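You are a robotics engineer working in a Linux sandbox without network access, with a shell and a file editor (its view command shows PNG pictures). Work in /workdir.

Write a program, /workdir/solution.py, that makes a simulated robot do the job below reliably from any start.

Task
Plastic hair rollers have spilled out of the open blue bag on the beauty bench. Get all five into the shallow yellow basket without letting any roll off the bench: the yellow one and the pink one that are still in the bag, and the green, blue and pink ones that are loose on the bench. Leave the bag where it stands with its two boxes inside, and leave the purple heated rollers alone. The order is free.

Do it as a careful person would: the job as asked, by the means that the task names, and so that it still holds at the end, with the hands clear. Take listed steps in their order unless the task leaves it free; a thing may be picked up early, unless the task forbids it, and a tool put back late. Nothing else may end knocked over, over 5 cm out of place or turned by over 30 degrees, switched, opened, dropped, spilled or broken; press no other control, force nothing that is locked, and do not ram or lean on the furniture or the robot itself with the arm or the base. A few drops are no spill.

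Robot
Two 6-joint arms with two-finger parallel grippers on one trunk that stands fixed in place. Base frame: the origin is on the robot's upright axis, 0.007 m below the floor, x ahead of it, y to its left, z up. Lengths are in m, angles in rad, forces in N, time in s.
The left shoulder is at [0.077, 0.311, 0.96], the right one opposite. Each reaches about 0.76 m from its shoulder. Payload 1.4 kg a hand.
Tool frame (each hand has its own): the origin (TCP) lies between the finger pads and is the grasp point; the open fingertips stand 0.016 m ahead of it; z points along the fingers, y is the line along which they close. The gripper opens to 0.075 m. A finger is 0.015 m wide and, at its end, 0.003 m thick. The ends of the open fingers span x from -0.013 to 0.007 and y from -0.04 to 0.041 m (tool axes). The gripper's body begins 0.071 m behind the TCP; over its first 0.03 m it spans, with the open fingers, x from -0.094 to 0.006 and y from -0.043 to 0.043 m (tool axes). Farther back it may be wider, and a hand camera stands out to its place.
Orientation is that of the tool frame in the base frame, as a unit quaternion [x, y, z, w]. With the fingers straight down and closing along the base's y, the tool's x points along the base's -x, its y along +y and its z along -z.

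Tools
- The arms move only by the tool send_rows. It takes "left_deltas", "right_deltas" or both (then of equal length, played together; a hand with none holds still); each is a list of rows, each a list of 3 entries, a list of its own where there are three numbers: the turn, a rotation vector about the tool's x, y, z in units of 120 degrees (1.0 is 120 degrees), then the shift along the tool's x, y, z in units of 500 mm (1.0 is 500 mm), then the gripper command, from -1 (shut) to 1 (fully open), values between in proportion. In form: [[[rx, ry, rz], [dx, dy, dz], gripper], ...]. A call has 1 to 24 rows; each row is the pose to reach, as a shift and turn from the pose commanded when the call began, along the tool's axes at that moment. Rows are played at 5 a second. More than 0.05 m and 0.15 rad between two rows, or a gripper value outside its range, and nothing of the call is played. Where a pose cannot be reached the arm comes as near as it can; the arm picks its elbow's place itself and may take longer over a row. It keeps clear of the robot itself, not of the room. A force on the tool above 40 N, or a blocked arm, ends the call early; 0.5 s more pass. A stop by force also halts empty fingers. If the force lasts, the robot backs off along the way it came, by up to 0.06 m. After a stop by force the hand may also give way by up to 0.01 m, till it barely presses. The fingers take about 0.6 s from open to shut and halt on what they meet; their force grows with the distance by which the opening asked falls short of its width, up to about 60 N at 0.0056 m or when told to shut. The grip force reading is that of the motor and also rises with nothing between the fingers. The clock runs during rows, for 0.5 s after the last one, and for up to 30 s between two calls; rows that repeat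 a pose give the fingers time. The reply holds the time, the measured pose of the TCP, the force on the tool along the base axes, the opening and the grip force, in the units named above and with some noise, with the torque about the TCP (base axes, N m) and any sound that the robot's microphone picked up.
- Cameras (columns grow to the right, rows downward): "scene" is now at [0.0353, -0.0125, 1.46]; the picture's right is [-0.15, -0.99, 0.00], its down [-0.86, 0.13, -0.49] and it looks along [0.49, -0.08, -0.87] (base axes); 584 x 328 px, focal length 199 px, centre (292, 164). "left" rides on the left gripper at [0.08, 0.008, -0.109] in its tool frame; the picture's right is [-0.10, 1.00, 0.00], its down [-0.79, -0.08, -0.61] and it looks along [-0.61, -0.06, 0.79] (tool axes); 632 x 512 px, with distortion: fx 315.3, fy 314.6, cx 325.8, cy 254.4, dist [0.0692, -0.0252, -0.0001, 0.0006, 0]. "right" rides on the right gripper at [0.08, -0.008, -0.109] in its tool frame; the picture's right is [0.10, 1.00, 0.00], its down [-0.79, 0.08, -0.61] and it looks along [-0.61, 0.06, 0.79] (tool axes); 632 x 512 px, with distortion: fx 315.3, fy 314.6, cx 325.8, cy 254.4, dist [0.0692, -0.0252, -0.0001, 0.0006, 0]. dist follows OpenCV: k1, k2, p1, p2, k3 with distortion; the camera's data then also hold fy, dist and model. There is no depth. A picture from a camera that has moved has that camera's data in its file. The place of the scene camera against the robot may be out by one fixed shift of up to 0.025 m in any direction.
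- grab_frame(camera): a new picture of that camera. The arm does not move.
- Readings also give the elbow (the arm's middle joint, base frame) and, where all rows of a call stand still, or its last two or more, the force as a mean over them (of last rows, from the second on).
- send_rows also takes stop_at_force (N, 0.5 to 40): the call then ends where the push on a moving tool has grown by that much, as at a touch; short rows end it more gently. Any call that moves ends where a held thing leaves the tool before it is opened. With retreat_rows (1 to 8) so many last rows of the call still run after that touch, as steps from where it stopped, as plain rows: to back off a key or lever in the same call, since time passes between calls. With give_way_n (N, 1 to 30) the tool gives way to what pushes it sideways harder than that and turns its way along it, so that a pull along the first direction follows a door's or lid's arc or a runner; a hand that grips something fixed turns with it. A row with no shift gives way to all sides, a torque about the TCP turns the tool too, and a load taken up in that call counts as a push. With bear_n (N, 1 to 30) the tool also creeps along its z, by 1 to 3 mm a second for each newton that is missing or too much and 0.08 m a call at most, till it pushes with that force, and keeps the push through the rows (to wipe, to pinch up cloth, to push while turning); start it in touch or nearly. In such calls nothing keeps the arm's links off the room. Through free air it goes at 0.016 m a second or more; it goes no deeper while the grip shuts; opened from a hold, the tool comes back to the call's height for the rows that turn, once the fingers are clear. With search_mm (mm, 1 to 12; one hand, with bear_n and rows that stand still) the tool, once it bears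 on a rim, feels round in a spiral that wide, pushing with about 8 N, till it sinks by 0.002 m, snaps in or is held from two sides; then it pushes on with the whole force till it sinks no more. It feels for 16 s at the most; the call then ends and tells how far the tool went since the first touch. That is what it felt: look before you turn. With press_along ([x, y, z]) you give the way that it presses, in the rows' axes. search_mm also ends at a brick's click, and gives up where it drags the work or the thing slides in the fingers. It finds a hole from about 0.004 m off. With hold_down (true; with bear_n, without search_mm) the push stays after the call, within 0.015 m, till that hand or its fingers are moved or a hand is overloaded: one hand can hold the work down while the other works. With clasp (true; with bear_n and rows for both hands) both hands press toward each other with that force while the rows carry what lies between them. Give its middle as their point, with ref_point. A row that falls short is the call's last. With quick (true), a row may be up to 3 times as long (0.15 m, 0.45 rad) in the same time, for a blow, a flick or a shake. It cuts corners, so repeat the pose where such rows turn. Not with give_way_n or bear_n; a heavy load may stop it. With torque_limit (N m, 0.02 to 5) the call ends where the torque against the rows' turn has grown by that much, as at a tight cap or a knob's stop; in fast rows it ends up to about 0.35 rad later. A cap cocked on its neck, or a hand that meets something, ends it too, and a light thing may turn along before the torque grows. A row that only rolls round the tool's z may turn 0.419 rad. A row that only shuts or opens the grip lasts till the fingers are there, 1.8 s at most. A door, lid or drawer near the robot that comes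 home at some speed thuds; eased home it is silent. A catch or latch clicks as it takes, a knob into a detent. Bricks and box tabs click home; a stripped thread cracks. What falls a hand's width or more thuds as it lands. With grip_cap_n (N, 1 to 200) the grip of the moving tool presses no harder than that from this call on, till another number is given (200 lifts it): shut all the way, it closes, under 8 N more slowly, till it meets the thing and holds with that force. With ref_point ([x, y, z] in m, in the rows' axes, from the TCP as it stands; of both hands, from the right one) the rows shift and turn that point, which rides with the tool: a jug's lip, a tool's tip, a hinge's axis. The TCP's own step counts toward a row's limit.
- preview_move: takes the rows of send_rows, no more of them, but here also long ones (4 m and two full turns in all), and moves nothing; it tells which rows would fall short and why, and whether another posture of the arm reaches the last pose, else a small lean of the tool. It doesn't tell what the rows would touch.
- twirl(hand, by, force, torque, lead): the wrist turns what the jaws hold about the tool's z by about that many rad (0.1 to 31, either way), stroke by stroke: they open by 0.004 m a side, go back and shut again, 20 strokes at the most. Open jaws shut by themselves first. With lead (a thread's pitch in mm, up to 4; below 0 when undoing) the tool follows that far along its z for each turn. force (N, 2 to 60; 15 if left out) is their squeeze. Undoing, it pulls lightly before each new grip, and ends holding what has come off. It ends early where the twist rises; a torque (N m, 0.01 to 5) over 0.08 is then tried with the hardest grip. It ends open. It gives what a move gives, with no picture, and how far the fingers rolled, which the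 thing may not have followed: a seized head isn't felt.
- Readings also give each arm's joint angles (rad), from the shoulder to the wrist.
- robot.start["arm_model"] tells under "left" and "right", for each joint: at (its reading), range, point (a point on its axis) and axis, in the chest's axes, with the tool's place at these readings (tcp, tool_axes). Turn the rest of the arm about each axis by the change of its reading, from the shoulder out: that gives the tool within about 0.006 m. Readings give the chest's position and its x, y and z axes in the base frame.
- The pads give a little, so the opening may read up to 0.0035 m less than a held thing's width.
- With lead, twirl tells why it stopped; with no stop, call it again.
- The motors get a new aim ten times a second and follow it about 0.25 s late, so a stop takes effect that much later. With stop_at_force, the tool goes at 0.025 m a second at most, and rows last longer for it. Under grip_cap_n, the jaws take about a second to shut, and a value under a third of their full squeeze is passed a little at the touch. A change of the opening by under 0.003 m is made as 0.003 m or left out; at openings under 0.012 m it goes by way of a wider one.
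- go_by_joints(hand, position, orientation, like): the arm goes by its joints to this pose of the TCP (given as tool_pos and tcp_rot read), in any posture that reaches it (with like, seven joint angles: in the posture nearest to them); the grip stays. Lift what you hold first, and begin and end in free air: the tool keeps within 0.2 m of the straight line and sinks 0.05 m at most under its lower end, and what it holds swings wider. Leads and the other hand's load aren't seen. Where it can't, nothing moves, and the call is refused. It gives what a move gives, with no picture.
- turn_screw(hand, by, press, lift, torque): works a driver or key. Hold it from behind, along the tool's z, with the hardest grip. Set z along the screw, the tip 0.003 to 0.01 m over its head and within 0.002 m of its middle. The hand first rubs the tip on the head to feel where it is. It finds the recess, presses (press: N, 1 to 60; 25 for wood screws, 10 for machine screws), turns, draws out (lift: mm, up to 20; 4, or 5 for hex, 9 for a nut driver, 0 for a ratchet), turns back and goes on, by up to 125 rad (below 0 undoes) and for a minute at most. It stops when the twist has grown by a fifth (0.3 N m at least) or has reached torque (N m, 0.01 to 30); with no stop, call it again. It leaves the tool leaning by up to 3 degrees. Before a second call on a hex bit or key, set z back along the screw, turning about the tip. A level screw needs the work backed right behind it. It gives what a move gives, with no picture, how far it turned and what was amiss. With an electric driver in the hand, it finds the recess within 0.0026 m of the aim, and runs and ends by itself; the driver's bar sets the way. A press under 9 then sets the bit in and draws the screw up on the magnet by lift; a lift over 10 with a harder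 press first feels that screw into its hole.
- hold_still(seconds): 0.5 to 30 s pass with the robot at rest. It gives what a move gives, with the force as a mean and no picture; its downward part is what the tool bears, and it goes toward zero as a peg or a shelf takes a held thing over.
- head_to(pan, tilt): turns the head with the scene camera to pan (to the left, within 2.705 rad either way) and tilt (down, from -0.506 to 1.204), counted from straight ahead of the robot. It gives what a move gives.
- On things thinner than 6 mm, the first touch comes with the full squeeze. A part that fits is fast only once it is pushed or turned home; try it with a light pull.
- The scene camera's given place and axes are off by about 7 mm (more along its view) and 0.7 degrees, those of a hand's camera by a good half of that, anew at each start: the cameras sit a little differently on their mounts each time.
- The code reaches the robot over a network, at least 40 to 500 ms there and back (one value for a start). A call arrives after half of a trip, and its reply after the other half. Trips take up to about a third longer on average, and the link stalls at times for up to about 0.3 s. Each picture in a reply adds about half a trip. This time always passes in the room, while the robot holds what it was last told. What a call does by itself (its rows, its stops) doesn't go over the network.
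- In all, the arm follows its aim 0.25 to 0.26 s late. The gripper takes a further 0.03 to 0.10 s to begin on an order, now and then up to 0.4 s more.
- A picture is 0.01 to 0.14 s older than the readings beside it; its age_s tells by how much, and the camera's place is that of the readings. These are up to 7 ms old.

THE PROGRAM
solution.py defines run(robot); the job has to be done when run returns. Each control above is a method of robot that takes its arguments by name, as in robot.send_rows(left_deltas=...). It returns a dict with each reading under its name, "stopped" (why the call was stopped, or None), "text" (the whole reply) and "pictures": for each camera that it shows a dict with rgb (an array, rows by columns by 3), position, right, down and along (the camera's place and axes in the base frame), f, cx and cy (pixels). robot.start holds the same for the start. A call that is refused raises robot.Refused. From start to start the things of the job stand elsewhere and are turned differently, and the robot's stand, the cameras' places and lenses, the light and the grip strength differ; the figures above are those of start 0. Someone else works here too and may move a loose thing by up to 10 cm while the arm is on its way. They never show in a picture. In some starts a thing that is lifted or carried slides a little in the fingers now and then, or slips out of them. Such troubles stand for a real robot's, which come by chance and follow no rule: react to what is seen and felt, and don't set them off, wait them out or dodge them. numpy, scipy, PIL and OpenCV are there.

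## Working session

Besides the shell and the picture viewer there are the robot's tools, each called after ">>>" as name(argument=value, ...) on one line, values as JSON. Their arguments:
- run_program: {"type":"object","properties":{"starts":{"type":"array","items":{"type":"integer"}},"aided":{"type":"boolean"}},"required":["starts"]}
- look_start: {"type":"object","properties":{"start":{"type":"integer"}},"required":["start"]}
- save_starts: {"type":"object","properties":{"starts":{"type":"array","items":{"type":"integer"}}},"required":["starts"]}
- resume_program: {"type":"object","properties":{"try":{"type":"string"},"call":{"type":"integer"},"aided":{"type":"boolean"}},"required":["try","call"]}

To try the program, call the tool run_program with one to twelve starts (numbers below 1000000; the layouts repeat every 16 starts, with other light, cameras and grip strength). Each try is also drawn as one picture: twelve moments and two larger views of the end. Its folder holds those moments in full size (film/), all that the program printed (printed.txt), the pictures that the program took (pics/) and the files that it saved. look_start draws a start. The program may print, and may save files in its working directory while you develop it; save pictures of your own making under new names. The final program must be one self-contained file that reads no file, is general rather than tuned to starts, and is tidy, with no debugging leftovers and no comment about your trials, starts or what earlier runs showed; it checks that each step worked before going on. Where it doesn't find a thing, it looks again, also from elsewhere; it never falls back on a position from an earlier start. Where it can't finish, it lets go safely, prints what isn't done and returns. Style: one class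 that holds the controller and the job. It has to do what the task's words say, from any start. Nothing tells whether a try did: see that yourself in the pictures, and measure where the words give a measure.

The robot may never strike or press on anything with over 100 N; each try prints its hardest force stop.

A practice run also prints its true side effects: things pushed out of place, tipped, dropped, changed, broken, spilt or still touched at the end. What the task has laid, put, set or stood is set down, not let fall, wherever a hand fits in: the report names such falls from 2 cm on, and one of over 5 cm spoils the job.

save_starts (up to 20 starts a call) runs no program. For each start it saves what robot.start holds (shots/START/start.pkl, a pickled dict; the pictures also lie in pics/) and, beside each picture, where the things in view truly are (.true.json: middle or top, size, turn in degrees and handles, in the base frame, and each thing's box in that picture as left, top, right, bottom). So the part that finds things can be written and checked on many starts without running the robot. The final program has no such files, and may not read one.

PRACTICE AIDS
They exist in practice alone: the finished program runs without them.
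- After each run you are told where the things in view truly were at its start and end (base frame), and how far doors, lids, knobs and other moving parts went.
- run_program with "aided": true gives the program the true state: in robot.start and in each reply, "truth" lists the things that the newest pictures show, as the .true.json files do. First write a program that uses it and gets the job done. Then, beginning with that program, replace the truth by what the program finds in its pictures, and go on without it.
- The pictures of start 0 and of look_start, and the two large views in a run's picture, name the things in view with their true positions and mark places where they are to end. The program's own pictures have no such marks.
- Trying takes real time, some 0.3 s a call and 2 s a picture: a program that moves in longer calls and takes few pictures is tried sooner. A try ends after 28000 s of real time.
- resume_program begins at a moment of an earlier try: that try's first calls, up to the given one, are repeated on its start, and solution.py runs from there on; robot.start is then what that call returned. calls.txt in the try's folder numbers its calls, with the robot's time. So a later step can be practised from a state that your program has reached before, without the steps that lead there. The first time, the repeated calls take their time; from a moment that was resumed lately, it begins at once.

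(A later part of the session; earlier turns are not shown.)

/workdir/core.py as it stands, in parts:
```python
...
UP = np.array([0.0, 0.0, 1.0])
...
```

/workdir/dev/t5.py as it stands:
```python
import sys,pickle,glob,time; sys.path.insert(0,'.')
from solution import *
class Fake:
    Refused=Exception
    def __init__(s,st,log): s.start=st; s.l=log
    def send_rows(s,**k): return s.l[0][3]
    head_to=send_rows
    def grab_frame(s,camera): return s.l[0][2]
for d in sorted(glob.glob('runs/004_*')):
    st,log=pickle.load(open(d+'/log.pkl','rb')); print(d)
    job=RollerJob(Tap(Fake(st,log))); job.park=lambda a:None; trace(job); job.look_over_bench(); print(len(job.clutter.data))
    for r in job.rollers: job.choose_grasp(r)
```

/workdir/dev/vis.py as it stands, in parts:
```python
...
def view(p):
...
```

```bash
cd /workdir && sed -n 300,660p core.py
```

```text
    @staticmethod
    def outline(view, points, count=80):
        """Evenly spaced points on the outline of a convex body, and its outward normals in the picture."""
        pixels = project(view, points)
        hull = cv2.convexHull(pixels.astype(np.float32), returnPoints=False)[:, 0]
        hull = np.r_[hull, hull[0]]
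        inside = pixels[hull].clip(-view.middle, 3 * view.middle)
        run = np.r_[0, np.cumsum(length(np.diff(inside, axis=0)) + 1e-9)]
        here, ahead = (np.stack([np.interp((np.arange(count) + lead) / count * run[-1], run, points[hull, k])
                                 for k in range(3)], -1) for lead in (0.5, 0.6))
        along = unit(project(view, ahead) - project(view, here))
        return here, np.c_[along[:, 1], -along[:, 0]]

    @staticmethod
    def edges(view, pixels, normals, colour, reach):
        """How far along each normal the colour ends, and whether it clearly does."""
        steps = np.arange(-reach - 4, reach + 4.1, 0.5)
        lines = pixels[:, None] + normals[:, None] * steps[:, None]
        drop = cv2.filter2D(sample(view.masks[colour], lines), -1, np.r_[np.ones(6), 0, -np.ones(6)][None] / 6)
        rows = np.arange(len(pixels))
        best = np.argmax((drop - 0.3 * np.abs(steps) / reach)[:, 8:-8], 1) + 8
        around = lines[rows[:, None], best[:, None] + np.arange(-6, 7)]
        rgb = sample(view.rgb, around)
        own, change = unit(rgb[:, 0]), rgb[:, -1] - rgb[:, 0]
        change -= 0.92 * own * np.sum(change * own, 1, keepdims=True)  # mere shading is no edge
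        weight = np.sum(np.diff(rgb, axis=1) * change[:, None], -1).clip(1e-9) ** 2
        offsets = steps[best] + weight @ (np.arange(12) / 2 - 2.75) / weight.sum(1)
        return offsets, (drop[rows, best] > 0.55) & (sample(view.covered, around, 1).max(1) < 0.5)

    def fit(self, view, thing, centre, axes, spread):
        """Moves a thing's outline, from a guess with this covariance, onto the edges of its colour."""
        prior, change = np.linalg.inv(spread), np.zeros(6)
        blur = np.sqrt(np.trace(spread[:3, :3])) * view.focal[0] / length(centre - view.eye)
        widest = np.clip(blur, 4, 30 if view.arm else 6)
        for reach in np.round(np.geomspace(widest, 3 if view.arm else 2, 7)):
            middle = centre + change[:3]
            points, normals = self.outline(view, thing.shape @ (turn(change[3:]) @ axes).T + middle)
            pixels = project(view, points)
            offsets, clear = self.edges(view, pixels, normals, thing.colour, reach)
            seen = sample(view.covered, (pixels + 3 * normals)[None], 1)[0] < 0.5
            if thing.colour not in ("basket", "bag"):
                seen &= ~self.hidden(view, points[None])[0]
            moves = list(np.eye(3)) + [np.cross(axis, points - middle) for axis in np.eye(3)]
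            slope = np.stack([np.sum((project(view, points + 1e-5 * m) - pixels) * normals, 1) for m in moves], 1) / 1e-5
            step, scale = np.zeros(6), max(reach / 3, 0.8)
            for _ in range(4):
                weight = (clear & seen) / (1 + ((offsets - slope @ step) / scale) ** 2) ** 2 / min(2 * scale, 4) ** 2
                information = slope.T @ (slope * weight[:, None])
                step = np.linalg.solve(information + prior, slope.T @ (weight * offsets) - prior @ change)
            change += step
        agree = clear & seen & (np.abs(offsets - slope @ step) < (1.6 if view.arm else 1.0))
        return Record(centre=centre + change[:3], axes=turn(change[3:]) @ axes, information=information,
                      seen=seen.mean(), quality=agree.mean() / max(seen.mean(), 0.3))

    # The filter

    def sensitivity(self, view, thing):
        """How the pose in which the view shows the thing depends on the state."""
        matrix = np.zeros((6, len(self.state)))
        matrix[:, thing.index] = np.eye(6)
        matrix[2, self.bench] = 1
        if view.arm:
            _, _, pivots, hinges = self.forward(view.arm, self.joint_angles(view.arm) + self.state[view.arm.play])
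            pivots, shift, turns = pivots - self.state[self.bench] * UP, view.arm.shift, view.arm.play
        else:
            pivots, hinges, shift, turns = view.eye, np.eye(3), self.head[:3], self.head[3:]
        matrix[:3, shift] = -np.eye(3)
        matrix[:, turns] = -np.c_[np.cross(hinges, thing.centre - pivots), hinges].T
        return matrix

    def absorb(self, view, thing, fit):
        """Takes a fit into the filter; False where it doesn't agree with what is known."""
        matrix = self.sensitivity(view, thing)
        miss = np.r_[fit.centre - thing.centre, turn_of(fit.axes @ thing.axes.T)]
        ray = np.r_[fit.centre - view.eye, 0, 0, 0]
        size_error = 0.5 * length(ray) / view.focal[0] / np.ptp(thing.shape[:, 1])
        noise = (2 * np.linalg.inv(fit.information + np.eye(6)) + np.outer(ray, ray) * size_error ** 2
                 + np.diag([0.0005] * 3 + [0.004 + size_error] * 3) ** 2)
        trust = np.linalg.inv(matrix @ self.cov @ matrix.T + noise)
        if miss @ trust @ miss > 30:
            return False
        gain = self.cov @ matrix.T @ trust
        change = gain @ miss
        self.state += change
        self.cov -= gain @ matrix @ self.cov
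        self.cov = (self.cov + self.cov.T) / 2
        for other in self.known(self.rollers + [self.basket, self.bag]):
            other.centre = other.centre + change[other.index[:3]]
            other.axes = turn(change[other.index[3:]]) @ other.axes
        self.place_view(view)
        return True

    def assume(self, thing, centre, axes, sigmas):
        """Forgets where the thing was and gives it this pose."""
        thing.centre, thing.axes = centre, axes
        self.cov[thing.index] = 0
        self.cov[:, thing.index] = 0
        self.cov[thing.index, thing.index] = np.square(sigmas)

    @staticmethod
    def known(things, but=None):
        return [thing for thing in things if thing.centre is not None and thing is not but]

    # Finding things

    def confirm(self, view, thing):
        """Whether the view shows the thing where it is believed to be; if so, learns from it."""
        if thing.centre is None or self.share_in_view(view, thing) < 0.2:
            return False
        matrix = self.sensitivity(view, thing)
        spread = 4 * matrix @ self.cov @ matrix.T + np.diag([0.003] * 3 + [0.02] * 3) ** 2
        fit = self.fit(view, thing, thing.centre, thing.axes, spread)
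        return fit.quality > 0.55 and self.absorb(view, thing, fit)

    @staticmethod
    def share_in_view(view, thing):
        points = thing.shape @ thing.axes.T + thing.centre
        if np.any((points - view.eye) @ view.axes[2] < 0.011):
            return 0.0
        return 1 - sample(view.covered, project(view, points[None]), 1).mean()

    def seek_vessel(self, view, vessel):
        """Looks for the basket or the bag near its last place or, without one, round its largest patch of colour."""
        mask = view.masks[vessel.colour]
        around = vessel.centre
        if around is None:
            cells = grid(np.arange(0.25, 0.85, 0.01), np.arange(-0.7, 0.7, 0.01), [0.04]).reshape(60, 140, 3)
            amount = cv2.GaussianBlur(sample(mask, project(view, cells)), (0, 0), 7, borderType=cv2.BORDER_CONSTANT)
            around = cells.reshape(-1, 3)[amount.argmax()]
        neutral = view.covered + sum(view.masks[name] for name in ("pink", "green", "blue", "boxes", "handle"))
        worth = cv2.resize(np.where(mask > 0, 1, np.minimum(neutral, 1) - 1), None, fx=0.25, fy=0.25,
                           interpolation=cv2.INTER_AREA)
        steps = np.arange(-0.12, 0.121, 0.02)
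        centres = around * [1, 1, 0] + grid(steps, steps, [0.0])
        guesses = []
        for axes in turn(np.arange(0, 180, 15)[:, None] * DEG * UP):
            corners = (project(view, centres[:, None] + vessel.shape[::2] @ axes.T) - 1.5) / 4
            scores = [np.vdot(worth, fill_hull(np.zeros_like(worth), c)) for c in corners]
            guesses.append((max(scores), centres[np.argmax(scores)], axes))
        lean = 0.05 if view.arm else 0.015
        spread = np.diag([0.03, 0.03, 0.03, lean, lean, 0.2]) ** 2
        fit = max((self.fit(view, vessel, centre, axes, spread)
                   for _, centre, axes in sorted(guesses, key=lambda guess: -guess[0])[:3]),
                  key=lambda f: f.quality * f.seen)
        if fit.quality < 0.55:
            return False
        yaw = np.arctan2(fit.axes[1, 0], fit.axes[0, 0])
        if vessel is self.bag:
            tall = self.handles[0][0].data
            shown = [sample(view.masks["handle"], project(view, (tall * flip @ fit.axes.T + fit.centre)[None])).mean()
                     for flip in ([1, 1, 1], [-1, -1, 1])]
            if shown[1] > shown[0]:
                yaw, fit.axes = yaw + np.pi, fit.axes * [-1, -1, 1]
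        self.assume(vessel, fit.centre * [1, 1, 0], turn(yaw * UP), [0.1, 0.1, 0.0005, 0.002, 0.002, 0.3])
        return self.absorb(view, vessel, fit)

    def roller_scores(self, view, colour, centres, along):
        """For each guess of a roller: the share of its inside that has the colour, less that of its surround."""
        ray = unit(centres - view.eye)
        across = unit(np.cross(along, ray))
        depth, foreshortening = np.cross(ray, across), np.abs(np.sum(along * ray, 1, keepdims=True))
        a = (np.arange(8) + 0.5) * np.pi / 4
        sideways, endways = np.r_[np.cos(a), 1, 1, 1, -1, -1, -1], np.r_[np.sin(a), np.zeros(6)]
        spine = centres[:, None] + along[:, None] * HALF * np.r_[np.sign(np.sin(a)), [-0.6, 0, 0.6] * 2][:, None]
        core, skin, surround = (spine + across[:, None] * ((RADIUS + grow) * sideways)[:, None]
                                + depth[:, None] * ((RADIUS * foreshortening + grow) * endways)[..., None]
                                for grow in (-0.012, -0.005, 0.007))
        inside = np.concatenate([core, skin], 1)
        shown = ~self.hidden(view, inside)
        mask = view.masks[colour]
        return (np.sum(sample(mask, project(view, inside)) * shown, 1) / np.maximum(shown.sum(1), 14)
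                - sample(mask, project(view, surround)).mean(1))

    def roller_guesses(self, view, roller, cells):
        """The best few resting poses of a roller over these cells of the bench: score, centre, axis."""
        in_bag, in_basket = outside(self.bag, cells), outside(self.basket, cells)
        feet = [cells[(in_bag > 0.008) & (in_basket > 0.008)], cells[in_basket < -0.012] + BASKET_FLOOR * UP]
        feet += [cells[in_bag < -0.012] + height * UP for height in (0.076, 0.01)]
        bonus = np.repeat([0, 0, 0, -0.1], [len(f) for f in feet])
        feet, guesses = np.vstack(feet), []
        nearby = cv2.dilate(view.masks[roller.colour], np.ones((5, 5)))
        taken = [other.centre for other in self.known(self.rollers, but=roller) if other.colour == roller.colour]
        for axis in [UP] + [np.array([np.cos(a), np.sin(a), 0]) for a in np.arange(0, 180, 20) * DEG]:
            centres = feet + UP * (HALF if axis[2] else RADIUS)
            likely = sample(nearby, project(view, (centres + (0.022 if axis[2] else 0.008) * UP)[:, None]))[:, 0] > 0.5
            for place in taken + self.lookalikes:
                likely &= length(np.cross(unit(centres - view.eye), place - view.eye)) > 0.018
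            if likely.any():
                centres = centres[likely]
                scores = self.roller_scores(view, roller.colour, centres, np.tile(axis, (len(centres), 1)))
                scores += bonus[likely] + 0.05 * axis[2]
                for _ in range(2):
                    best = centres[scores.argmax()]
                    guesses.append((scores.max(), best, axis))
                    scores[length(centres - best) < 0.03] = -1
        return sorted((guess for guess in guesses if guess[0] > 0.45), key=lambda guess: -guess[0])[:5]

    def seek_roller(self, view, roller, around=None, radius=0.13):
        """Looks for a roller, standing or lying, round a place or on the whole bench."""
        cells = grid(np.arange(0.24, 0.88, 0.004), np.arange(-0.8, 0.8, 0.004), [0.0])
        if around is not None:
            cells = cells[length((cells - around)[:, :2]) < radius]
        finds = []
        for score, centre, axis in self.roller_guesses(view, roller, cells):
            axes = turn(np.cross(UP, axis) * np.pi / 2)
            lean = 0.15 if view.arm else 0.03
            spread = np.diag([0.008, 0.008, 0.015 if view.arm else 0.003, lean, lean, 0.25]) ** 2
            fit = self.fit(view, roller, centre, axes, spread)
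            if fit.quality > (0.6 if view.arm else 0.45):
                finds.append((score + fit.quality, centre[2], fit))
        for _, height, fit in sorted(finds, key=lambda find: -find[0])[:1]:
            axis = fit.axes[:, 2]
            resting = UP if axis[2] > 0.7 else unit(axis * [1, 1, 0])
            propped = resting @ axis < np.cos(12 * DEG)
            unsure = propped or outside(self.bag, fit.centre) < 0 or abs(fit.centre[2] - height) > 0.01
            lean = 0.3 if propped else 0.015
            self.assume(roller, np.r_[fit.centre[:2], height], turn(np.cross(axis, resting)) @ fit.axes,
                        [0.05, 0.05, 0.015 if unsure else 0.001, lean, lean, 0.3])
            self.absorb(view, roller, fit)
        return bool(finds)

    def map_clutter(self, view):
        """Notes whatever else stands on the bench, as columns up to where the bench shows behind them."""
        other = 1 - view.masks["bench"]
        for thing in self.known(self.rollers + [self.basket, self.bag]):
            outline = fill_hull(np.zeros_like(other), project(view, thing.shape @ thing.axes.T + thing.centre))
            other *= 1 - cv2.dilate(outline, np.ones((5, 5)))
        other *= 1 - cv2.dilate(view.masks["handle"], np.ones((5, 5)))
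        heights = np.arange(0.004, 0.13, 0.008)
        columns = grid(np.arange(0.25, 0.95, 0.006), np.arange(-0.7, 0.7, 0.006), heights).reshape(-1, len(heights), 3)
        filled = np.cumprod(sample(other, project(view, columns)) > 0.5, axis=1) > 0
        self.clutter = cKDTree(columns[filled])

    def look_over_bench(self, pan=0.0, tilt=0.92):
        """Finds the things with the head's camera, both arms out of its way."""
        for arm in reversed(self.arms):
            self.park(arm)
        turned = length(np.subtract(self.reading["head pan, tilt"], (pan, tilt)))
        if turned > 0.02:
            self.reading = self.robot.head_to(pan=pan, tilt=tilt)
            self.cov[self.head, self.head] += (0.015 * turned) ** 2
        view = self.take_view()
        for vessel in (self.basket, self.bag):
            if not (self.confirm(view, vessel) or self.seek_vessel(view, vessel)):
                return False
        for roller in [r for r in self.rollers if not self.confirm(view, r)]:
            if roller.placed and roller.colour == "yellow":
                continue
            if roller.centre is None and roller.origin == "bag" and self.seek_roller(view, roller, self.bag.centre):
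                continue
            if not self.seek_roller(view, roller) and not roller.placed:
                roller.centre = None
        self.map_clutter(view)
        return True

    def look(self, arm, target):
        """Updates all that a hand's camera shows; tells whether it found the target."""
        view = self.take_view(arm)
        if arm.held:
            self.check_hold(view)
        things = [target] + self.known([self.basket, self.bag] + self.rollers, but=target)
        missed = [thing for thing in things if not self.confirm(view, thing)]
        missed = [thing for thing in missed if not self.confirm(view, thing)]
        if not any(thing is target for thing in missed):
            return True
        if target is self.basket:
            return self.seek_vessel(view, target)
        return self.seek_roller(view, target, target.centre)

    def check_hold(self, view):
        """Measures how the roller sits in the fingers, and masks it out of the view."""
        held = view.arm.held
        spread = np.diag([0.006] * 3 + [0.2] * 3) ** 2
        fit = self.fit(view, held.roller, view.tcp + view.tool @ held.centre, view.tool @ held.axes, spread)
        if fit.quality > 0.6:
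            held.centre, held.axes = (fit.centre - view.tcp) @ view.tool, view.tool.T @ fit.axes
        points = (1.15 * held.roller.shape @ held.axes.T + held.centre) @ view.tool.T + view.tcp
        fill_hull(view.covered, project(view, points))

    # Clearance

    @staticmethod
    def finger_sections(opening, depths, count):
        """Points on both fingers in the tool frame: finger by depth by point by 3."""
        least, thick = (np.interp(-depths, -FINGER[:, 0], FINGER[:, k])[:, None] for k in (1, 2))
        share, face = grid(np.linspace(0, 1, count), [0, 1]).T
        x, y = 0.006 + (least - 0.006) * share, opening / 2 + thick * face
        return np.array([np.stack(np.broadcast_arrays(x, side * y, depths[:, None]), -1) for side in (-1, 1)])

    def hand_balls(self, arm, opening):
        """The hand as balls in the tool frame: x, y, z, radius."""
        depths = np.array([0.016, 0.008, 0.0, -0.01, -0.02, -0.032, -0.046, -0.06, -0.085])
        fingers = self.finger_sections(opening, depths, 3).reshape(-1, 3)
        body = grid([-0.08, -0.044, -0.008], [-0.028, 0, 0.028], [-0.08], [0.016])
        wrist = grid([-0.044], [0], [-0.12, -0.16, -0.2], [0.032])
        stick = grid([0.0, 0.02, 0.04, 0.06], [arm.lens[1]], [-0.116], [0.008])
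        camera = np.r_[arm.lens - 0.011 * arm.lens_axes[2], 0.019]
        return np.vstack([np.pad(fingers, ((0, 0), (0, 1))), body, wrist, stick, camera])

    def distance(self, points, but=None):
        """Distance from points to the basket's wall, the bag and the rollers, up to 0.04 m."""
        flat = points.reshape(-1, 3)
        gap = corner_distance(np.abs(outside(self.basket, flat) + 0.003) - 0.003, flat[:, 2] - BASKET[3]).clip(None, 0.04)
        near = np.nonzero(length(flat - self.bag.centre - 0.07 * UP) < 0.2)[0]
        gap[near] = np.minimum(gap[near], corner_distance(outside(self.bag, flat[near]), flat[near, 2] - 0.08))
        for arch, thickness in self.handles:
            reach = arch.query((flat[near] - self.bag.centre) @ self.bag.axes, distance_upper_bound=0.055)[0]
            gap[near] = np.minimum(gap[near], reach - thickness)
        for roller in self.known(self.rollers, but=but):
            near = np.nonzero(length(flat - roller.centre) < 0.075)[0]
            local = (flat[near] - roller.centre) @ roller.axes
            gap[near] = np.minimum(gap[near], corner_distance(length(local[:, :2]) - RADIUS, np.abs(local[:, 2]) - HALF))
        return gap.reshape(points.shape[:-1])

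    def clearance(self, arm, places, axes, opening, but=None, held=None):
        """Least room round the hand, and what it holds, in each pose."""
        balls = self.hand_balls(arm, opening)
        points = places[:, None] + balls[:, :3] @ axes.transpose(0, 2, 1)
        gap = np.minimum(self.distance(points, but), points[..., 2] + 0.01 * (balls[:, 2] > 0)) - balls[:, 3]
        loose = self.clutter.query(points, distance_upper_bound=0.04)[0] - balls[:, 3]
        room = np.minimum(gap.min(1), 0.006 + 0.6 * loose.min(1).clip(0))  # the clutter is only roughly known
        if held:
            skin = np.vstack([ring(RADIUS, RADIUS, RADIUS, z, 8) for z in (-HALF, 0, HALF)]) @ held.axes.T + held.centre
            room = np.minimum(room, self.distance(places[:, None] + skin @ axes.transpose(0, 2, 1), but).min(1))
        return room

    # Planning

    @staticmethod
    def stand_off(axes, height=STAND_OFF):
        """The shift from a grasp back to where the hand looks at it."""
        back = 0.35 * UP - axes[..., 2]
        return back * height / back[..., 2:]

    @staticmethod
    def bearing(arm, places):
        return np.arctan2(places[..., 1] - arm.base[1], places[..., 0] - arm.base[0])

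    @staticmethod
    def tightness(room):
        return (np.maximum(0.016 - room, 0) / 0.004) ** 2

    def plan_grasps(self, arm, roller):
        """The best grasp of this arm for each tilt, best first."""
        axis = roller.axes[:, 2] * np.copysign(1, roller.axes[2, 2])
        bearing = self.bearing(arm, roller.centre)
        if axis[2] > 0.9:
            heading, tilt, opening, short = grid(bearing + np.arange(-75, 76, 12.5) * DEG, np.arange(10, 67, 4) * DEG,
                                                 [0.064, 0.054], [0, 0.005]).T
            ahead = np.c_[np.cos(heading), np.sin(heading), 0 * heading]
            places = roller.centre + 0.014 * axis - short[:, None] * ahead
            span = np.full(len(tilt), 2 * RADIUS)
            cost = ((tilt - 34 * DEG) / 0.35) ** 2 + 150 * (0.064 - opening) + 200 * short
        else:
            quarter, skew, tilt, along, extra = grid(np.arange(4), np.array([-10, 0, 10]) * DEG, np.arange(-18, 51, 4) * DEG,
                                                     [-0.014, 0, 0.014], [0.028, 0.014]).T
            heading = np.arctan2(axis[1], axis[0]) + quarter * np.pi / 2 + skew
            by_ends = quarter % 2
            span = np.where(by_ends, 2 * HALF, 2 * RADIUS)
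            opening = np.minimum(span + extra, FULL_OPEN)
            places = roller.centre + (along * (1 - by_ends))[:, None] * axis + 0.006 * UP
```

View /workdir/start0/pics/000_scene.png

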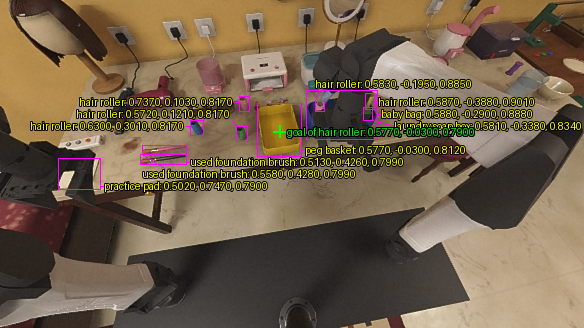

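```bash
cd /workdir && python3 - <<'E'
s=open('core.py').read()
s=s.replace('''bonus = np.repeat([0, 0, 0, -0.1], [len(f) for f in feet])''','''habit = 0.05 if view.arm else 0.3  # the head's picture is too coarse to tell poses well apart
        bonus = np.repeat([0, 0, 0, -habit], [len(f) for f in feet])''')
s=s.replace('''scores += bonus[likely] + 0.05 * axis[2]
''','''scores = np.where(scores > 0.42, scores + bonus[likely] + habit * axis[2], -1)
''')
s=s.replace('if guess[0] > 0.45)','if guess[0] > 0)')
s=s.replace('up to 0.04 m."""','up to 0.06 m."""').replace('.clip(None, 0.04)','.clip(None, 0.06)')
s=s.replace('0.07 * UP) < 0.2)','0.07 * UP) < 0.22)').replace('distance_upper_bound=0.055','distance_upper_bound=0.072').replace('roller.centre) < 0.075','roller.centre) < 0.09').replace('distance_upper_bound=0.04)','distance_upper_bound=0.06)')
open('core.py','w').write(s)
E
cat core.py dev/debug.py > solution.py && python3 dev/t5.py
```

```text
runs/004_start0
[2 t5.5 cpu1.8] look_over_bench True basket:0.90 bag:0.76 pink:1.00 yellow:0.96 green:1.00 blue:1.00 pink:0.95 bench 0.7869
      basket [572.2, -38.9, -0.0] az1.00 err[-4.8, -8.9]
      bag [583.8, -297.6, 0.0] az1.00
      pink roller from the b [572.4, -200.4, 106.0] az1.00 err[-10.6, -5.4, 7.9]
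      yellow roller from the [591.5, -401.1, 106.0] az1.00 err[4.5, -13.1, -8.1]
      green roller from the  [567.0, 114.1, 30.0] az1.00 err[-5.0, -6.9, -0.1]
      blue roller from the b [624.5, 297.2, 30.0] az1.00 err[-5.5, -3.8, -0.1]
      pink roller from the b [732.1, 100.2, 30.0] az1.00 err[-4.9, -2.8, -0.1]
45290
[2 t5.5 cpu0.2] choose_grasp == pink roller from the bag right head -14 tilt 38 open 0.064 off [-0.0, -0.0, 14.0] room 14.4
[2 t5.5 cpu0.2] choose_grasp == yellow roller from the bag right head 39 tilt 38 open 0.064 off [0.0, -0.0, 14.0] room 17.7
[2 t5.5 cpu0.2] choose_grasp == green roller from the bench left head -20 tilt 34 open 0.064 off [-0.0, -0.0, 14.0] room 28.0
[2 t5.5 cpu0.2] choose_grasp == blue roller from the bench left head 0 tilt 34 open 0.064 off [-0.0, -0.0, 14.0] room 28.0
[2 t5.5 cpu0.1] choose_grasp == pink roller from the bench left head -29 tilt 58 open 0.064 off [-4.4, 2.4, 14.0] room 13.3
runs/004_start11
[2 t7.0 cpu1.6] look_over_bench True basket:0.95 bag:0.78 pink:0.95 yellow:0.88 green:0.93 blue:1.00 pink:0.85 bench 0.7886
      basket [450.8, 39.6, -0.0] az1.00 err[4.8, -18.4]
      bag [498.2, -204.1, 0.0] az1.00
      pink roller from the b [486.3, -107.9, 105.9] az1.00 err[1.3, -16.9, 20.4]
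      yellow roller from the [504.9, -305.7, 106.0] az1.00 err[13.9, -22.7, 4.6]
      green roller from the  [366.3, 255.8, 30.0] az1.00 err[4.3, -20.2, 12.6]
      blue roller from the b [433.9, 344.6, 30.0] az1.00 err[3.9, -19.4, 12.6]
      pink roller from the b [454.7, 276.5, 30.0] az1.00 err[4.7, -19.5, 12.6]
44840
[2 t7.0 cpu0.4] choose_grasp == pink roller from the bag right head -13 tilt 38 open 0.064 off [-0.0, -0.0, 14.0] room 13.8
[2 t7.0 cpu0.3] choose_grasp == yellow roller from the bag right head 37 tilt 34 open 0.064 off [0.0, 0.0, 14.0] room 16.1
[2 t7.0 cpu0.4] choose_grasp == green roller from the bench left head -8 tilt 34 open 0.064 off [-0.0, -0.0, 14.0] room 28.0
[2 t7.0 cpu0.3] choose_grasp == blue roller from the bench left head 7 tilt 38 open 0.064 off [-0.0, -0.0, 14.0] room 14.2
[2 t7.0 cpu0.3] choose_grasp == pink roller from the bench left head -28 tilt 30 open 0.064 off [-0.0, -0.0, 14.0] room 16.1
runs/004_start13
[2 t7.2 cpu1.4] look_over_bench True basket:0.89 bag:0.78 pink:0.96 yellow:0.85 green:0.96 blue:0.96 pink:0.86 bench 0.7984
      basket [617.4, 59.8, 0.0] az1.00 err[0.4, -15.2]
      bag [610.1, -198.7, 0.0] az1.00
      pink roller from the b [604.3, -102.4, 105.9] az1.00 err[-8.7, -12.4, 22.4]
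      yellow roller from the [612.5, -302.4, 106.1] az1.00 err[6.5, -20.4, 6.5]
      green roller from the  [553.0, 224.1, 30.0] az1.00 err[0.0, -11.9, 14.4]
      blue roller from the b [680.9, 287.7, 30.0] az1.00 err[1.9, -11.3, 14.4]
      pink roller from the b [703.8, 335.3, 30.0] az1.00 err[2.8, -10.7, 14.4]
39673
[2 t7.2 cpu0.2] choose_grasp == pink roller from the bag right head -18 tilt 42 open 0.064 off [-0.0, -0.0, 14.0] room 12.0
[2 t7.2 cpu0.2] choose_grasp == yellow roller from the bag right head 37 tilt 42 open 0.064 off [-0.0, -0.0, 14.0] room 17.2
[2 t7.2 cpu0.4] choose_grasp == green roller from the bench left head -9 tilt 34 open 0.064 off [-0.0, -0.0, 14.0] room 21.7
[2 t7.2 cpu0.3] choose_grasp == blue roller from the bench left head 49 tilt 54 open 0.064 off [-0.0, 0.0, 14.0] room 13.5
[2 t7.2 cpu0.2] choose_grasp == pink roller from the bench left head 28 tilt 46 open 0.064 off [-4.4, -2.4, 14.0] room 1.9
runs/004_start16
[2 t6.8 cpu1.7] look_over_bench True basket:0.97 bag:0.82 pink:0.97 yellow:0.85 green:0.97 blue:0.99 pink:0.97 bench 0.7949
      basket [415.8, 106.8, -0.0] az1.00 err[-5.2, -6.2]
      bag [422.7, -151.9, 0.0] az1.00
      pink roller from the b [414.6, -57.2, 105.6] az1.00 err[-12.4, -6.2, 13.6]
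      yellow roller from the [425.5, -253.2, 105.8] az1.00 err[-6.5, -9.2, -2.2]
      green roller from the  [412.8, 259.6, 30.0] az1.00 err[-3.2, -4.4, 5.9]
      blue roller from the b [474.7, 442.1, 30.0] az1.00 err[0.7, -2.9, 5.9]
      pink roller from the b [580.3, 241.6, 30.0] az1.00 err[-0.7, -5.4, 5.9]
49859
[2 t6.8 cpu0.7] choose_grasp == pink roller from the bag left head -45 tilt 30 open 0.064 off [-0.0, 0.0, 14.0] room 15.5
[2 t6.8 cpu0.4] choose_grasp == yellow roller from the bag right head 32 tilt 38 open 0.064 off [-0.0, 0.0, 14.0] room 16.4
[2 t6.8 cpu0.3] choose_grasp == green roller from the bench left head -7 tilt 34 open 0.064 off [-0.0, -0.0, 14.0] room 28.0
[2 t6.8 cpu0.3] choose_grasp == blue roller from the bench left head 19 tilt 34 open 0.064 off [-0.0, -0.0, 14.0] room 28.0
[2 t6.8 cpu0.3] choose_grasp == pink roller from the bench left head -44 tilt 26 open 0.064 off [-0.0, -0.0, 14.0] room 13.4
runs/004_start3
[2 t6.6 cpu1.7] look_over_bench True basket:0.96 bag:0.78 pink:0.99 yellow:0.84 green:0.94 blue:1.00 pink:0.93 bench 0.7904
      basket [440.6, 28.9, -0.0] az1.00 err[8.6, -21.1]
      bag [507.0, -243.7, 0.0] az1.00
      pink roller from the b [496.9, -146.4, 105.8] az1.00 err[0.9, -18.4, 24.2]
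      yellow roller from the [510.9, -346.1, 106.0] az1.00 err[13.9, -26.1, 8.4]
      green roller from the  [388.2, 203.9, 30.0] az1.00 err[7.2, -19.1, 16.4]
      blue roller from the b [551.7, 342.1, 30.0] az1.00 err[10.7, -17.9, 16.4]
      pink roller from the b [481.2, 216.7, 30.0] az1.00 err[9.2, -19.3, 16.4]
48859
[2 t6.6 cpu0.4] choose_grasp == pink roller from the bag right head -18 tilt 34 open 0.064 off [-0.0, -0.0, 14.0] room 15.0
[2 t6.6 cpu0.3] choose_grasp == yellow roller from the bag right head 32 tilt 38 open 0.064 off [0.0, 0.0, 14.0] room 15.1
[2 t6.6 cpu0.5] choose_grasp == green roller from the bench left head -16 tilt 34 open 0.064 off [-0.0, -0.0, 14.0] room 21.2
[2 t6.6 cpu0.3] choose_grasp == blue roller from the bench left head 5 tilt 34 open 0.064 off [-0.0, -0.0, 14.0] room 28.0
[2 t6.6 cpu0.4] choose_grasp == pink roller from the bench left head -11 tilt 34 open 0.064 off [-0.0, 0.0, 14.0] room 28.0
runs/004_start33
[2 t7.3 cpu1.6] look_over_bench True basket:0.90 bag:0.81 pink:0.97 yellow:0.79 green:1.00 blue:0.91 pink:0.94 bench 0.7776
      basket [457.8, 136.6, -0.0] az1.00 err[-11.2, -3.4]
      bag [493.1, -144.0, 0.0] az1.00
      pink roller from the b [482.9, -50.6, 105.7] az1.00 err[-19.1, -3.6, 6.3]
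      yellow roller from the [500.7, -245.4, 106.0] az1.00 err[-9.3, -6.4, -9.5]
      green roller from the  [401.7, 348.7, 30.0] az1.00 err[-8.3, 2.7, -1.4]
      blue roller from the b [434.0, 407.0, 30.0] az1.00 err[-7.0, 4.0, -1.4]
      pink roller from the b [529.4, 300.5, 30.0] az1.00 err[-9.6, 0.5, -1.4]
48464
[2 t7.3 cpu0.5] choose_grasp == pink roller from the bag left head -40 tilt 34 open 0.064 off [-0.0, -0.0, 14.0] room 15.6
[2 t7.3 cpu0.3] choose_grasp == yellow roller from the bag right head 45 tilt 34 open 0.064 off [-0.0, -0.0, 14.0] room 19.9
[2 t7.3 cpu0.4] choose_grasp == green roller from the bench left head 21 tilt 34 open 0.064 off [0.0, -0.0, 14.0] room 17.0
[2 t7.3 cpu0.4] choose_grasp == blue roller from the bench left head 28 tilt 34 open 0.064 off [0.0, -0.0, 14.0] room 19.0
[2 t7.3 cpu0.3] choose_grasp == pink roller from the bench left head 0 tilt 34 open 0.064 off [0.0, -0.0, 14.0] room 22.4
runs/004_start46
[2 t6.1 cpu1.5] look_over_bench True basket:0.97 bag:0.79 pink:0.99 yellow:0.84 green:0.97 blue:1.00 pink:0.88 bench 0.7780
      basket [463.8, 52.0, -0.0] az1.00 err[-11.2, 4.0]
      bag [474.0, -254.2, 0.0] az1.00 err[-13.0, 4.8]
      pink roller from the b [470.5, -157.8, 105.6] az1.00 err[-17.5, 6.2, 9.6]
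      yellow roller from the [472.5, -356.0, 106.0] az1.00 err[-8.5, -0.0, -5.0]
      green roller from the  [403.1, 199.8, 30.0] az1.00 err[-9.9, 3.8, 2.0]
      blue roller from the b [400.8, 306.8, 30.0] az1.00 err[-9.2, 3.8, 2.0]
      pink roller from the b [568.5, 266.2, 30.0] az1.00 err[-10.5, 3.2, 2.0]
50603
[2 t6.1 cpu0.4] choose_grasp == pink roller from the bag right head -18 tilt 38 open 0.064 off [-0.0, -0.0, 14.0] room 13.7
[2 t6.1 cpu0.4] choose_grasp == yellow roller from the bag right head 30 tilt 38 open 0.064 off [0.0, 0.0, 14.0] room 15.8
[2 t6.1 cpu0.7] choose_grasp == green roller from the bench left head -54 tilt 38 open 0.064 off [-0.0, 0.0, 14.0] room 13.8
[2 t6.1 cpu0.5] choose_grasp == blue roller from the bench left head 1 tilt 34 open 0.064 off [-0.0, -0.0, 14.0] room 28.0
[2 t6.1 cpu0.4] choose_grasp == pink roller from the bench left head -4 tilt 34 open 0.064 off [-0.0, 0.0, 14.0] room 20.7
runs/004_start8
[2 t5.8 cpu1.3] look_over_bench True basket:0.95 bag:0.80 pink:0.97 yellow:0.86 green:1.00 blue:0.69 pink:0.82 bench 0.7874
      basket [656.8, 17.6, -0.0] az1.00 err[24.8, -19.4]
      bag [641.1, -253.0, 0.0] az1.00
      pink roller from the b [630.8, -155.2, 105.8] az1.00 err[16.8, -16.2, 9.2]
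      yellow roller from the [646.4, -355.9, 106.1] az1.00 err[32.4, -24.9, -6.6]
      green roller from the  [583.1, 236.6, 30.0] az1.00 err[25.1, -18.4, 1.4]
      blue roller from the b [707.4, 182.0, 30.0] az1.00 err[33.4, -16.0, 1.4]
      pink roller from the b [621.7, 169.5, 30.0] az1.00 err[25.7, -18.5, 1.4]
40456
[2 t5.8 cpu0.1] choose_grasp == pink roller from the bag right head -23 tilt 46 open 0.064 off [-0.0, -0.0, 14.0] room 14.4
[2 t5.8 cpu0.1] choose_grasp == yellow roller from the bag right head 32 tilt 46 open 0.064 off [-0.0, -0.0, 14.0] room 13.4
[2 t5.8 cpu0.1] choose_grasp == green roller from the bench left head -32 tilt 38 open 0.064 off [-0.0, -0.0, 14.0] room 15.5
[2 t5.8 cpu0.1] choose_grasp == blue roller from the bench left head 2 tilt 50 open 0.054 off [0.0, -0.0, 14.0] room 14.3
[2 t5.8 cpu0.1] choose_grasp == pink roller from the bench left head -63 tilt 42 open 0.064 off [-0.0, 0.0, 14.0] room 12.0
```

>>> run_program(starts=[3], aided=true)

```text
start 3: the program ran to its end; ended at 148 s after 94 calls; force stops 0; side effects: hair roller was dropped, not set down; hair roller was dropped, not set down; hair roller was let fall 7 cm into its place; hair roller was let fall 8 cm into its place; picture: runs/005_start3/film.png
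truly, at the start (base frame, m): hair roller middle [0.381, 0.223, 0.804], turned 129.0 degrees; peg basket top [0.432, 0.05, 0.777], turned -93.0 degrees; hair roller middle [0.472, 0.236, 0.804], turned 94.0 degrees; hair roller middle [0.541, 0.36, 0.804], turned -119.0 degrees; hair roller middle [0.496, -0.128, 0.872], turned 92.0 degrees; hair roller middle [0.497, -0.32, 0.888], turned 84.0 degrees; peg basket middle [0.432, 0.05, 0.799], turned -93.0 degrees; prayer beads box middle [0.487, -0.146, 0.812], turned 92.0 degrees; baby bag middle [0.499, -0.223, 0.875], turned 92.0 degrees; laundry soap box middle [0.492, -0.271, 0.821], turned 84.0 degrees; gel nail on its stand middle [0.646, 0.111, 0.79], turned 92.0 degrees; gel nail on its stand middle [0.647, 0.056, 0.79], turned 92.0 degrees; used foundation brush middle [0.434, 0.495, 0.786], turned 92.0 degrees; dish of henna paste middle [0.662, 0.252, 0.784], turned 92.0 degrees; beauty bench second drawer middle [0.553, 0.051, 0.664], slid to 0.0 (shut 0.0, open 0.311)
truly, at the end (base frame, m): hair roller middle [0.459, 0.077, 0.808], turned 114.0 degrees; peg basket top [0.432, 0.05, 0.777], turned -93.0 degrees; hair roller middle [0.432, 0.104, 0.808], turned 88.0 degrees; hair roller middle [0.392, 0.09, 0.793], turned 157.0 degrees; hair roller middle [0.456, 0.003, 0.808], turned 143.0 degrees; hair roller middle [0.403, 0.004, 0.808], turned 77.0 degrees; used foundation brush middle [0.434, 0.495, 0.786], turned 92.0 degrees; used foundation brush middle [0.479, 0.496, 0.786], turned 92.0 degrees; laundry soap box middle [0.493, -0.271, 0.821], turned 83.0 degrees
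truly, parts that move: beauty bench second drawer slides from 0 (shut) to 311 (open) mm: 0 at the start, 0 to 0 on the way, 0 at the end; ultrasonic cleaner start key slides from 0 (shut) to 3 (open) mm: -0 at the start, -0 to -0 on the way, -0 at the end; nail lamp 60 second key slides from 0 (shut) to 3 (open) mm: -0 at the start, -0 to -0 on the way, -0 at the end; beauty bench third drawer slides from 0 (shut) to 311 (open) mm: 0 at the start, 0 to 0 on the way, 0 at the end; wax warmer dial turns from 0 (shut) to 160 (open) degrees: 0 at the start, 0 to 0 on the way, 0 at the end; ultrasonic cleaner lid turns from 0 (shut) to 105 (open) degrees: -0 at the start, -0 to -0 on the way, -0 at the end; nail lamp 30 second key slides from 0 (shut) to 3 (open) mm: -0 at the start, -0 to -0 on the way, -0 at the end; brush washer key slides from 0 (shut) to 3 (open) mm: -0 at the start, -0 to -0 on the way, -0 at the end
lue:0.99 bench 0.7766
[80 t126.3 cpu0.0] set_jaws 0.000 -> 0.0292 14.4N
[81 t127.5 cpu0.0] follow True [[550, 353, 66]] miss [-4.1, -0.4, -12.4] F [1.6, -0.4, -2.8] w 0.0292
[81 t127.5 cpu0.3] choose_spot [15.8, 36.5, 48.8] head 9 tilt 40 room 7.5
[82 t131.2 cpu0.0] follow True [[546, 353, 133], [398, 61, 133], [398, 61, 124]] miss [20.3, 48.5, 14.3] F [-3.1, 3.2, -1.0] w 0.0292
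[83 t131.2 cpu0.0] check_hold None [14.9, 0.7, 9.7] axis [-0.14 -0.04  0.99]
[83 t131.2 cpu0.1] look left True basket [433.3, 42.5, -0.0] az1.00 err[1.3, -7.5] | basket:0.58 pink:0.65 yellow:0.77 green:0.70 pink:0.88 bench 0.7764
[84 t132.2 cpu0.0] follow True [[398, 61, 60]] miss [18.9, 48.8, 76.3] F [-1.5, 1.6, -1.1] w 0.0292
[85 t133.1 cpu0.0] follow True [[398, 61, 60]] miss [18.9, 48.8, 76.3] F [-2.9, 1.8, -1.7] w 0.0292
[86 t133.9 cpu0.0] follow True [[398, 61, 60]] miss [18.9, 48.8, 76.3] F [-2.3, 2.6, 0.1] w 0.0292
[88 t135.5 cpu0.0] follow True [[398, 61, 52]] miss [18.9, 48.8, 84.3] F [-2.6, 2.2, -1.0] w 0.0292
[89 t136.7 cpu0.0] set_jaws 0.048 -> 0.0483 0.0N
[90 t138.6 cpu0.0] follow True [[417, 109, 196]] miss [-1.1, -0.5, -5.2] F [0.8, 0.2, -2.7] w 0.0483
[91 t138.6 cpu0.0] seek_roller False blue roller from the b [411.8, 109.5, 119.2] az0.99 err[-20.2, 5.5, 87.8]
[91 t138.6 cpu0.1] look left False blue roller from the b [411.8, 109.5, 119.2] az0.99 err[-20.2, 5.5, 87.8] | basket:0.75 pink:0.56 green:0.74 pink:1.00 bench 0.7765
[91 t138.6 cpu2.4] fetch blue roller from the bench True
[92 t143.6 cpu0.0] follow True [[401, -10, 95], [170, -520, 253], [170, -520, 253]] miss [7.4, -0.3, -4.8] F [0.3, 4.4, -5.5] w 0.0483
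[93 t147.9 cpu0.0] follow True [[413, 109, 191], [170, 520, 253], [170, 520, 253]] miss [-2.1, -5.2, -2.3] F [-1.2, -2.9, -3.2] w 0.0483
[94 t147.9 cpu0.3] seek_roller True blue roller from the b [394.7, 84.8, 19.0] az-0.00 err[2.7, -5.2, 2.5]
[94 t147.9 cpu0.5] look_over_bench True basket:0.94 bag:0.85 pink:0.68 green:1.00 pink:0.91 blue:0.88 bench 0.7765
      basket [433.3, 42.5, 0.0] az1.00 err[1.3, -7.5]
      bag [498.4, -230.1, 0.0] az1.00
      pink roller from the b [456.5, -4.4, 34.5] az1.00 err[0.5, -7.4, 3.1]
      yellow roller from the [402.6, -1.6, 33.6] az1.00 err[-0.4, -5.6, 2.2]
      green roller from the  [461.2, 69.5, 33.9] az1.00 err[2.2, -7.5, 2.5]
      blue roller from the b [394.7, 84.8, 19.0] az-0.00 err[2.7, -5.2, 2.5]
      pink roller from the b [433.5, 97.9, 33.2] az1.00 err[1.5, -6.1, 1.7]
All five rollers are in the basket.
```

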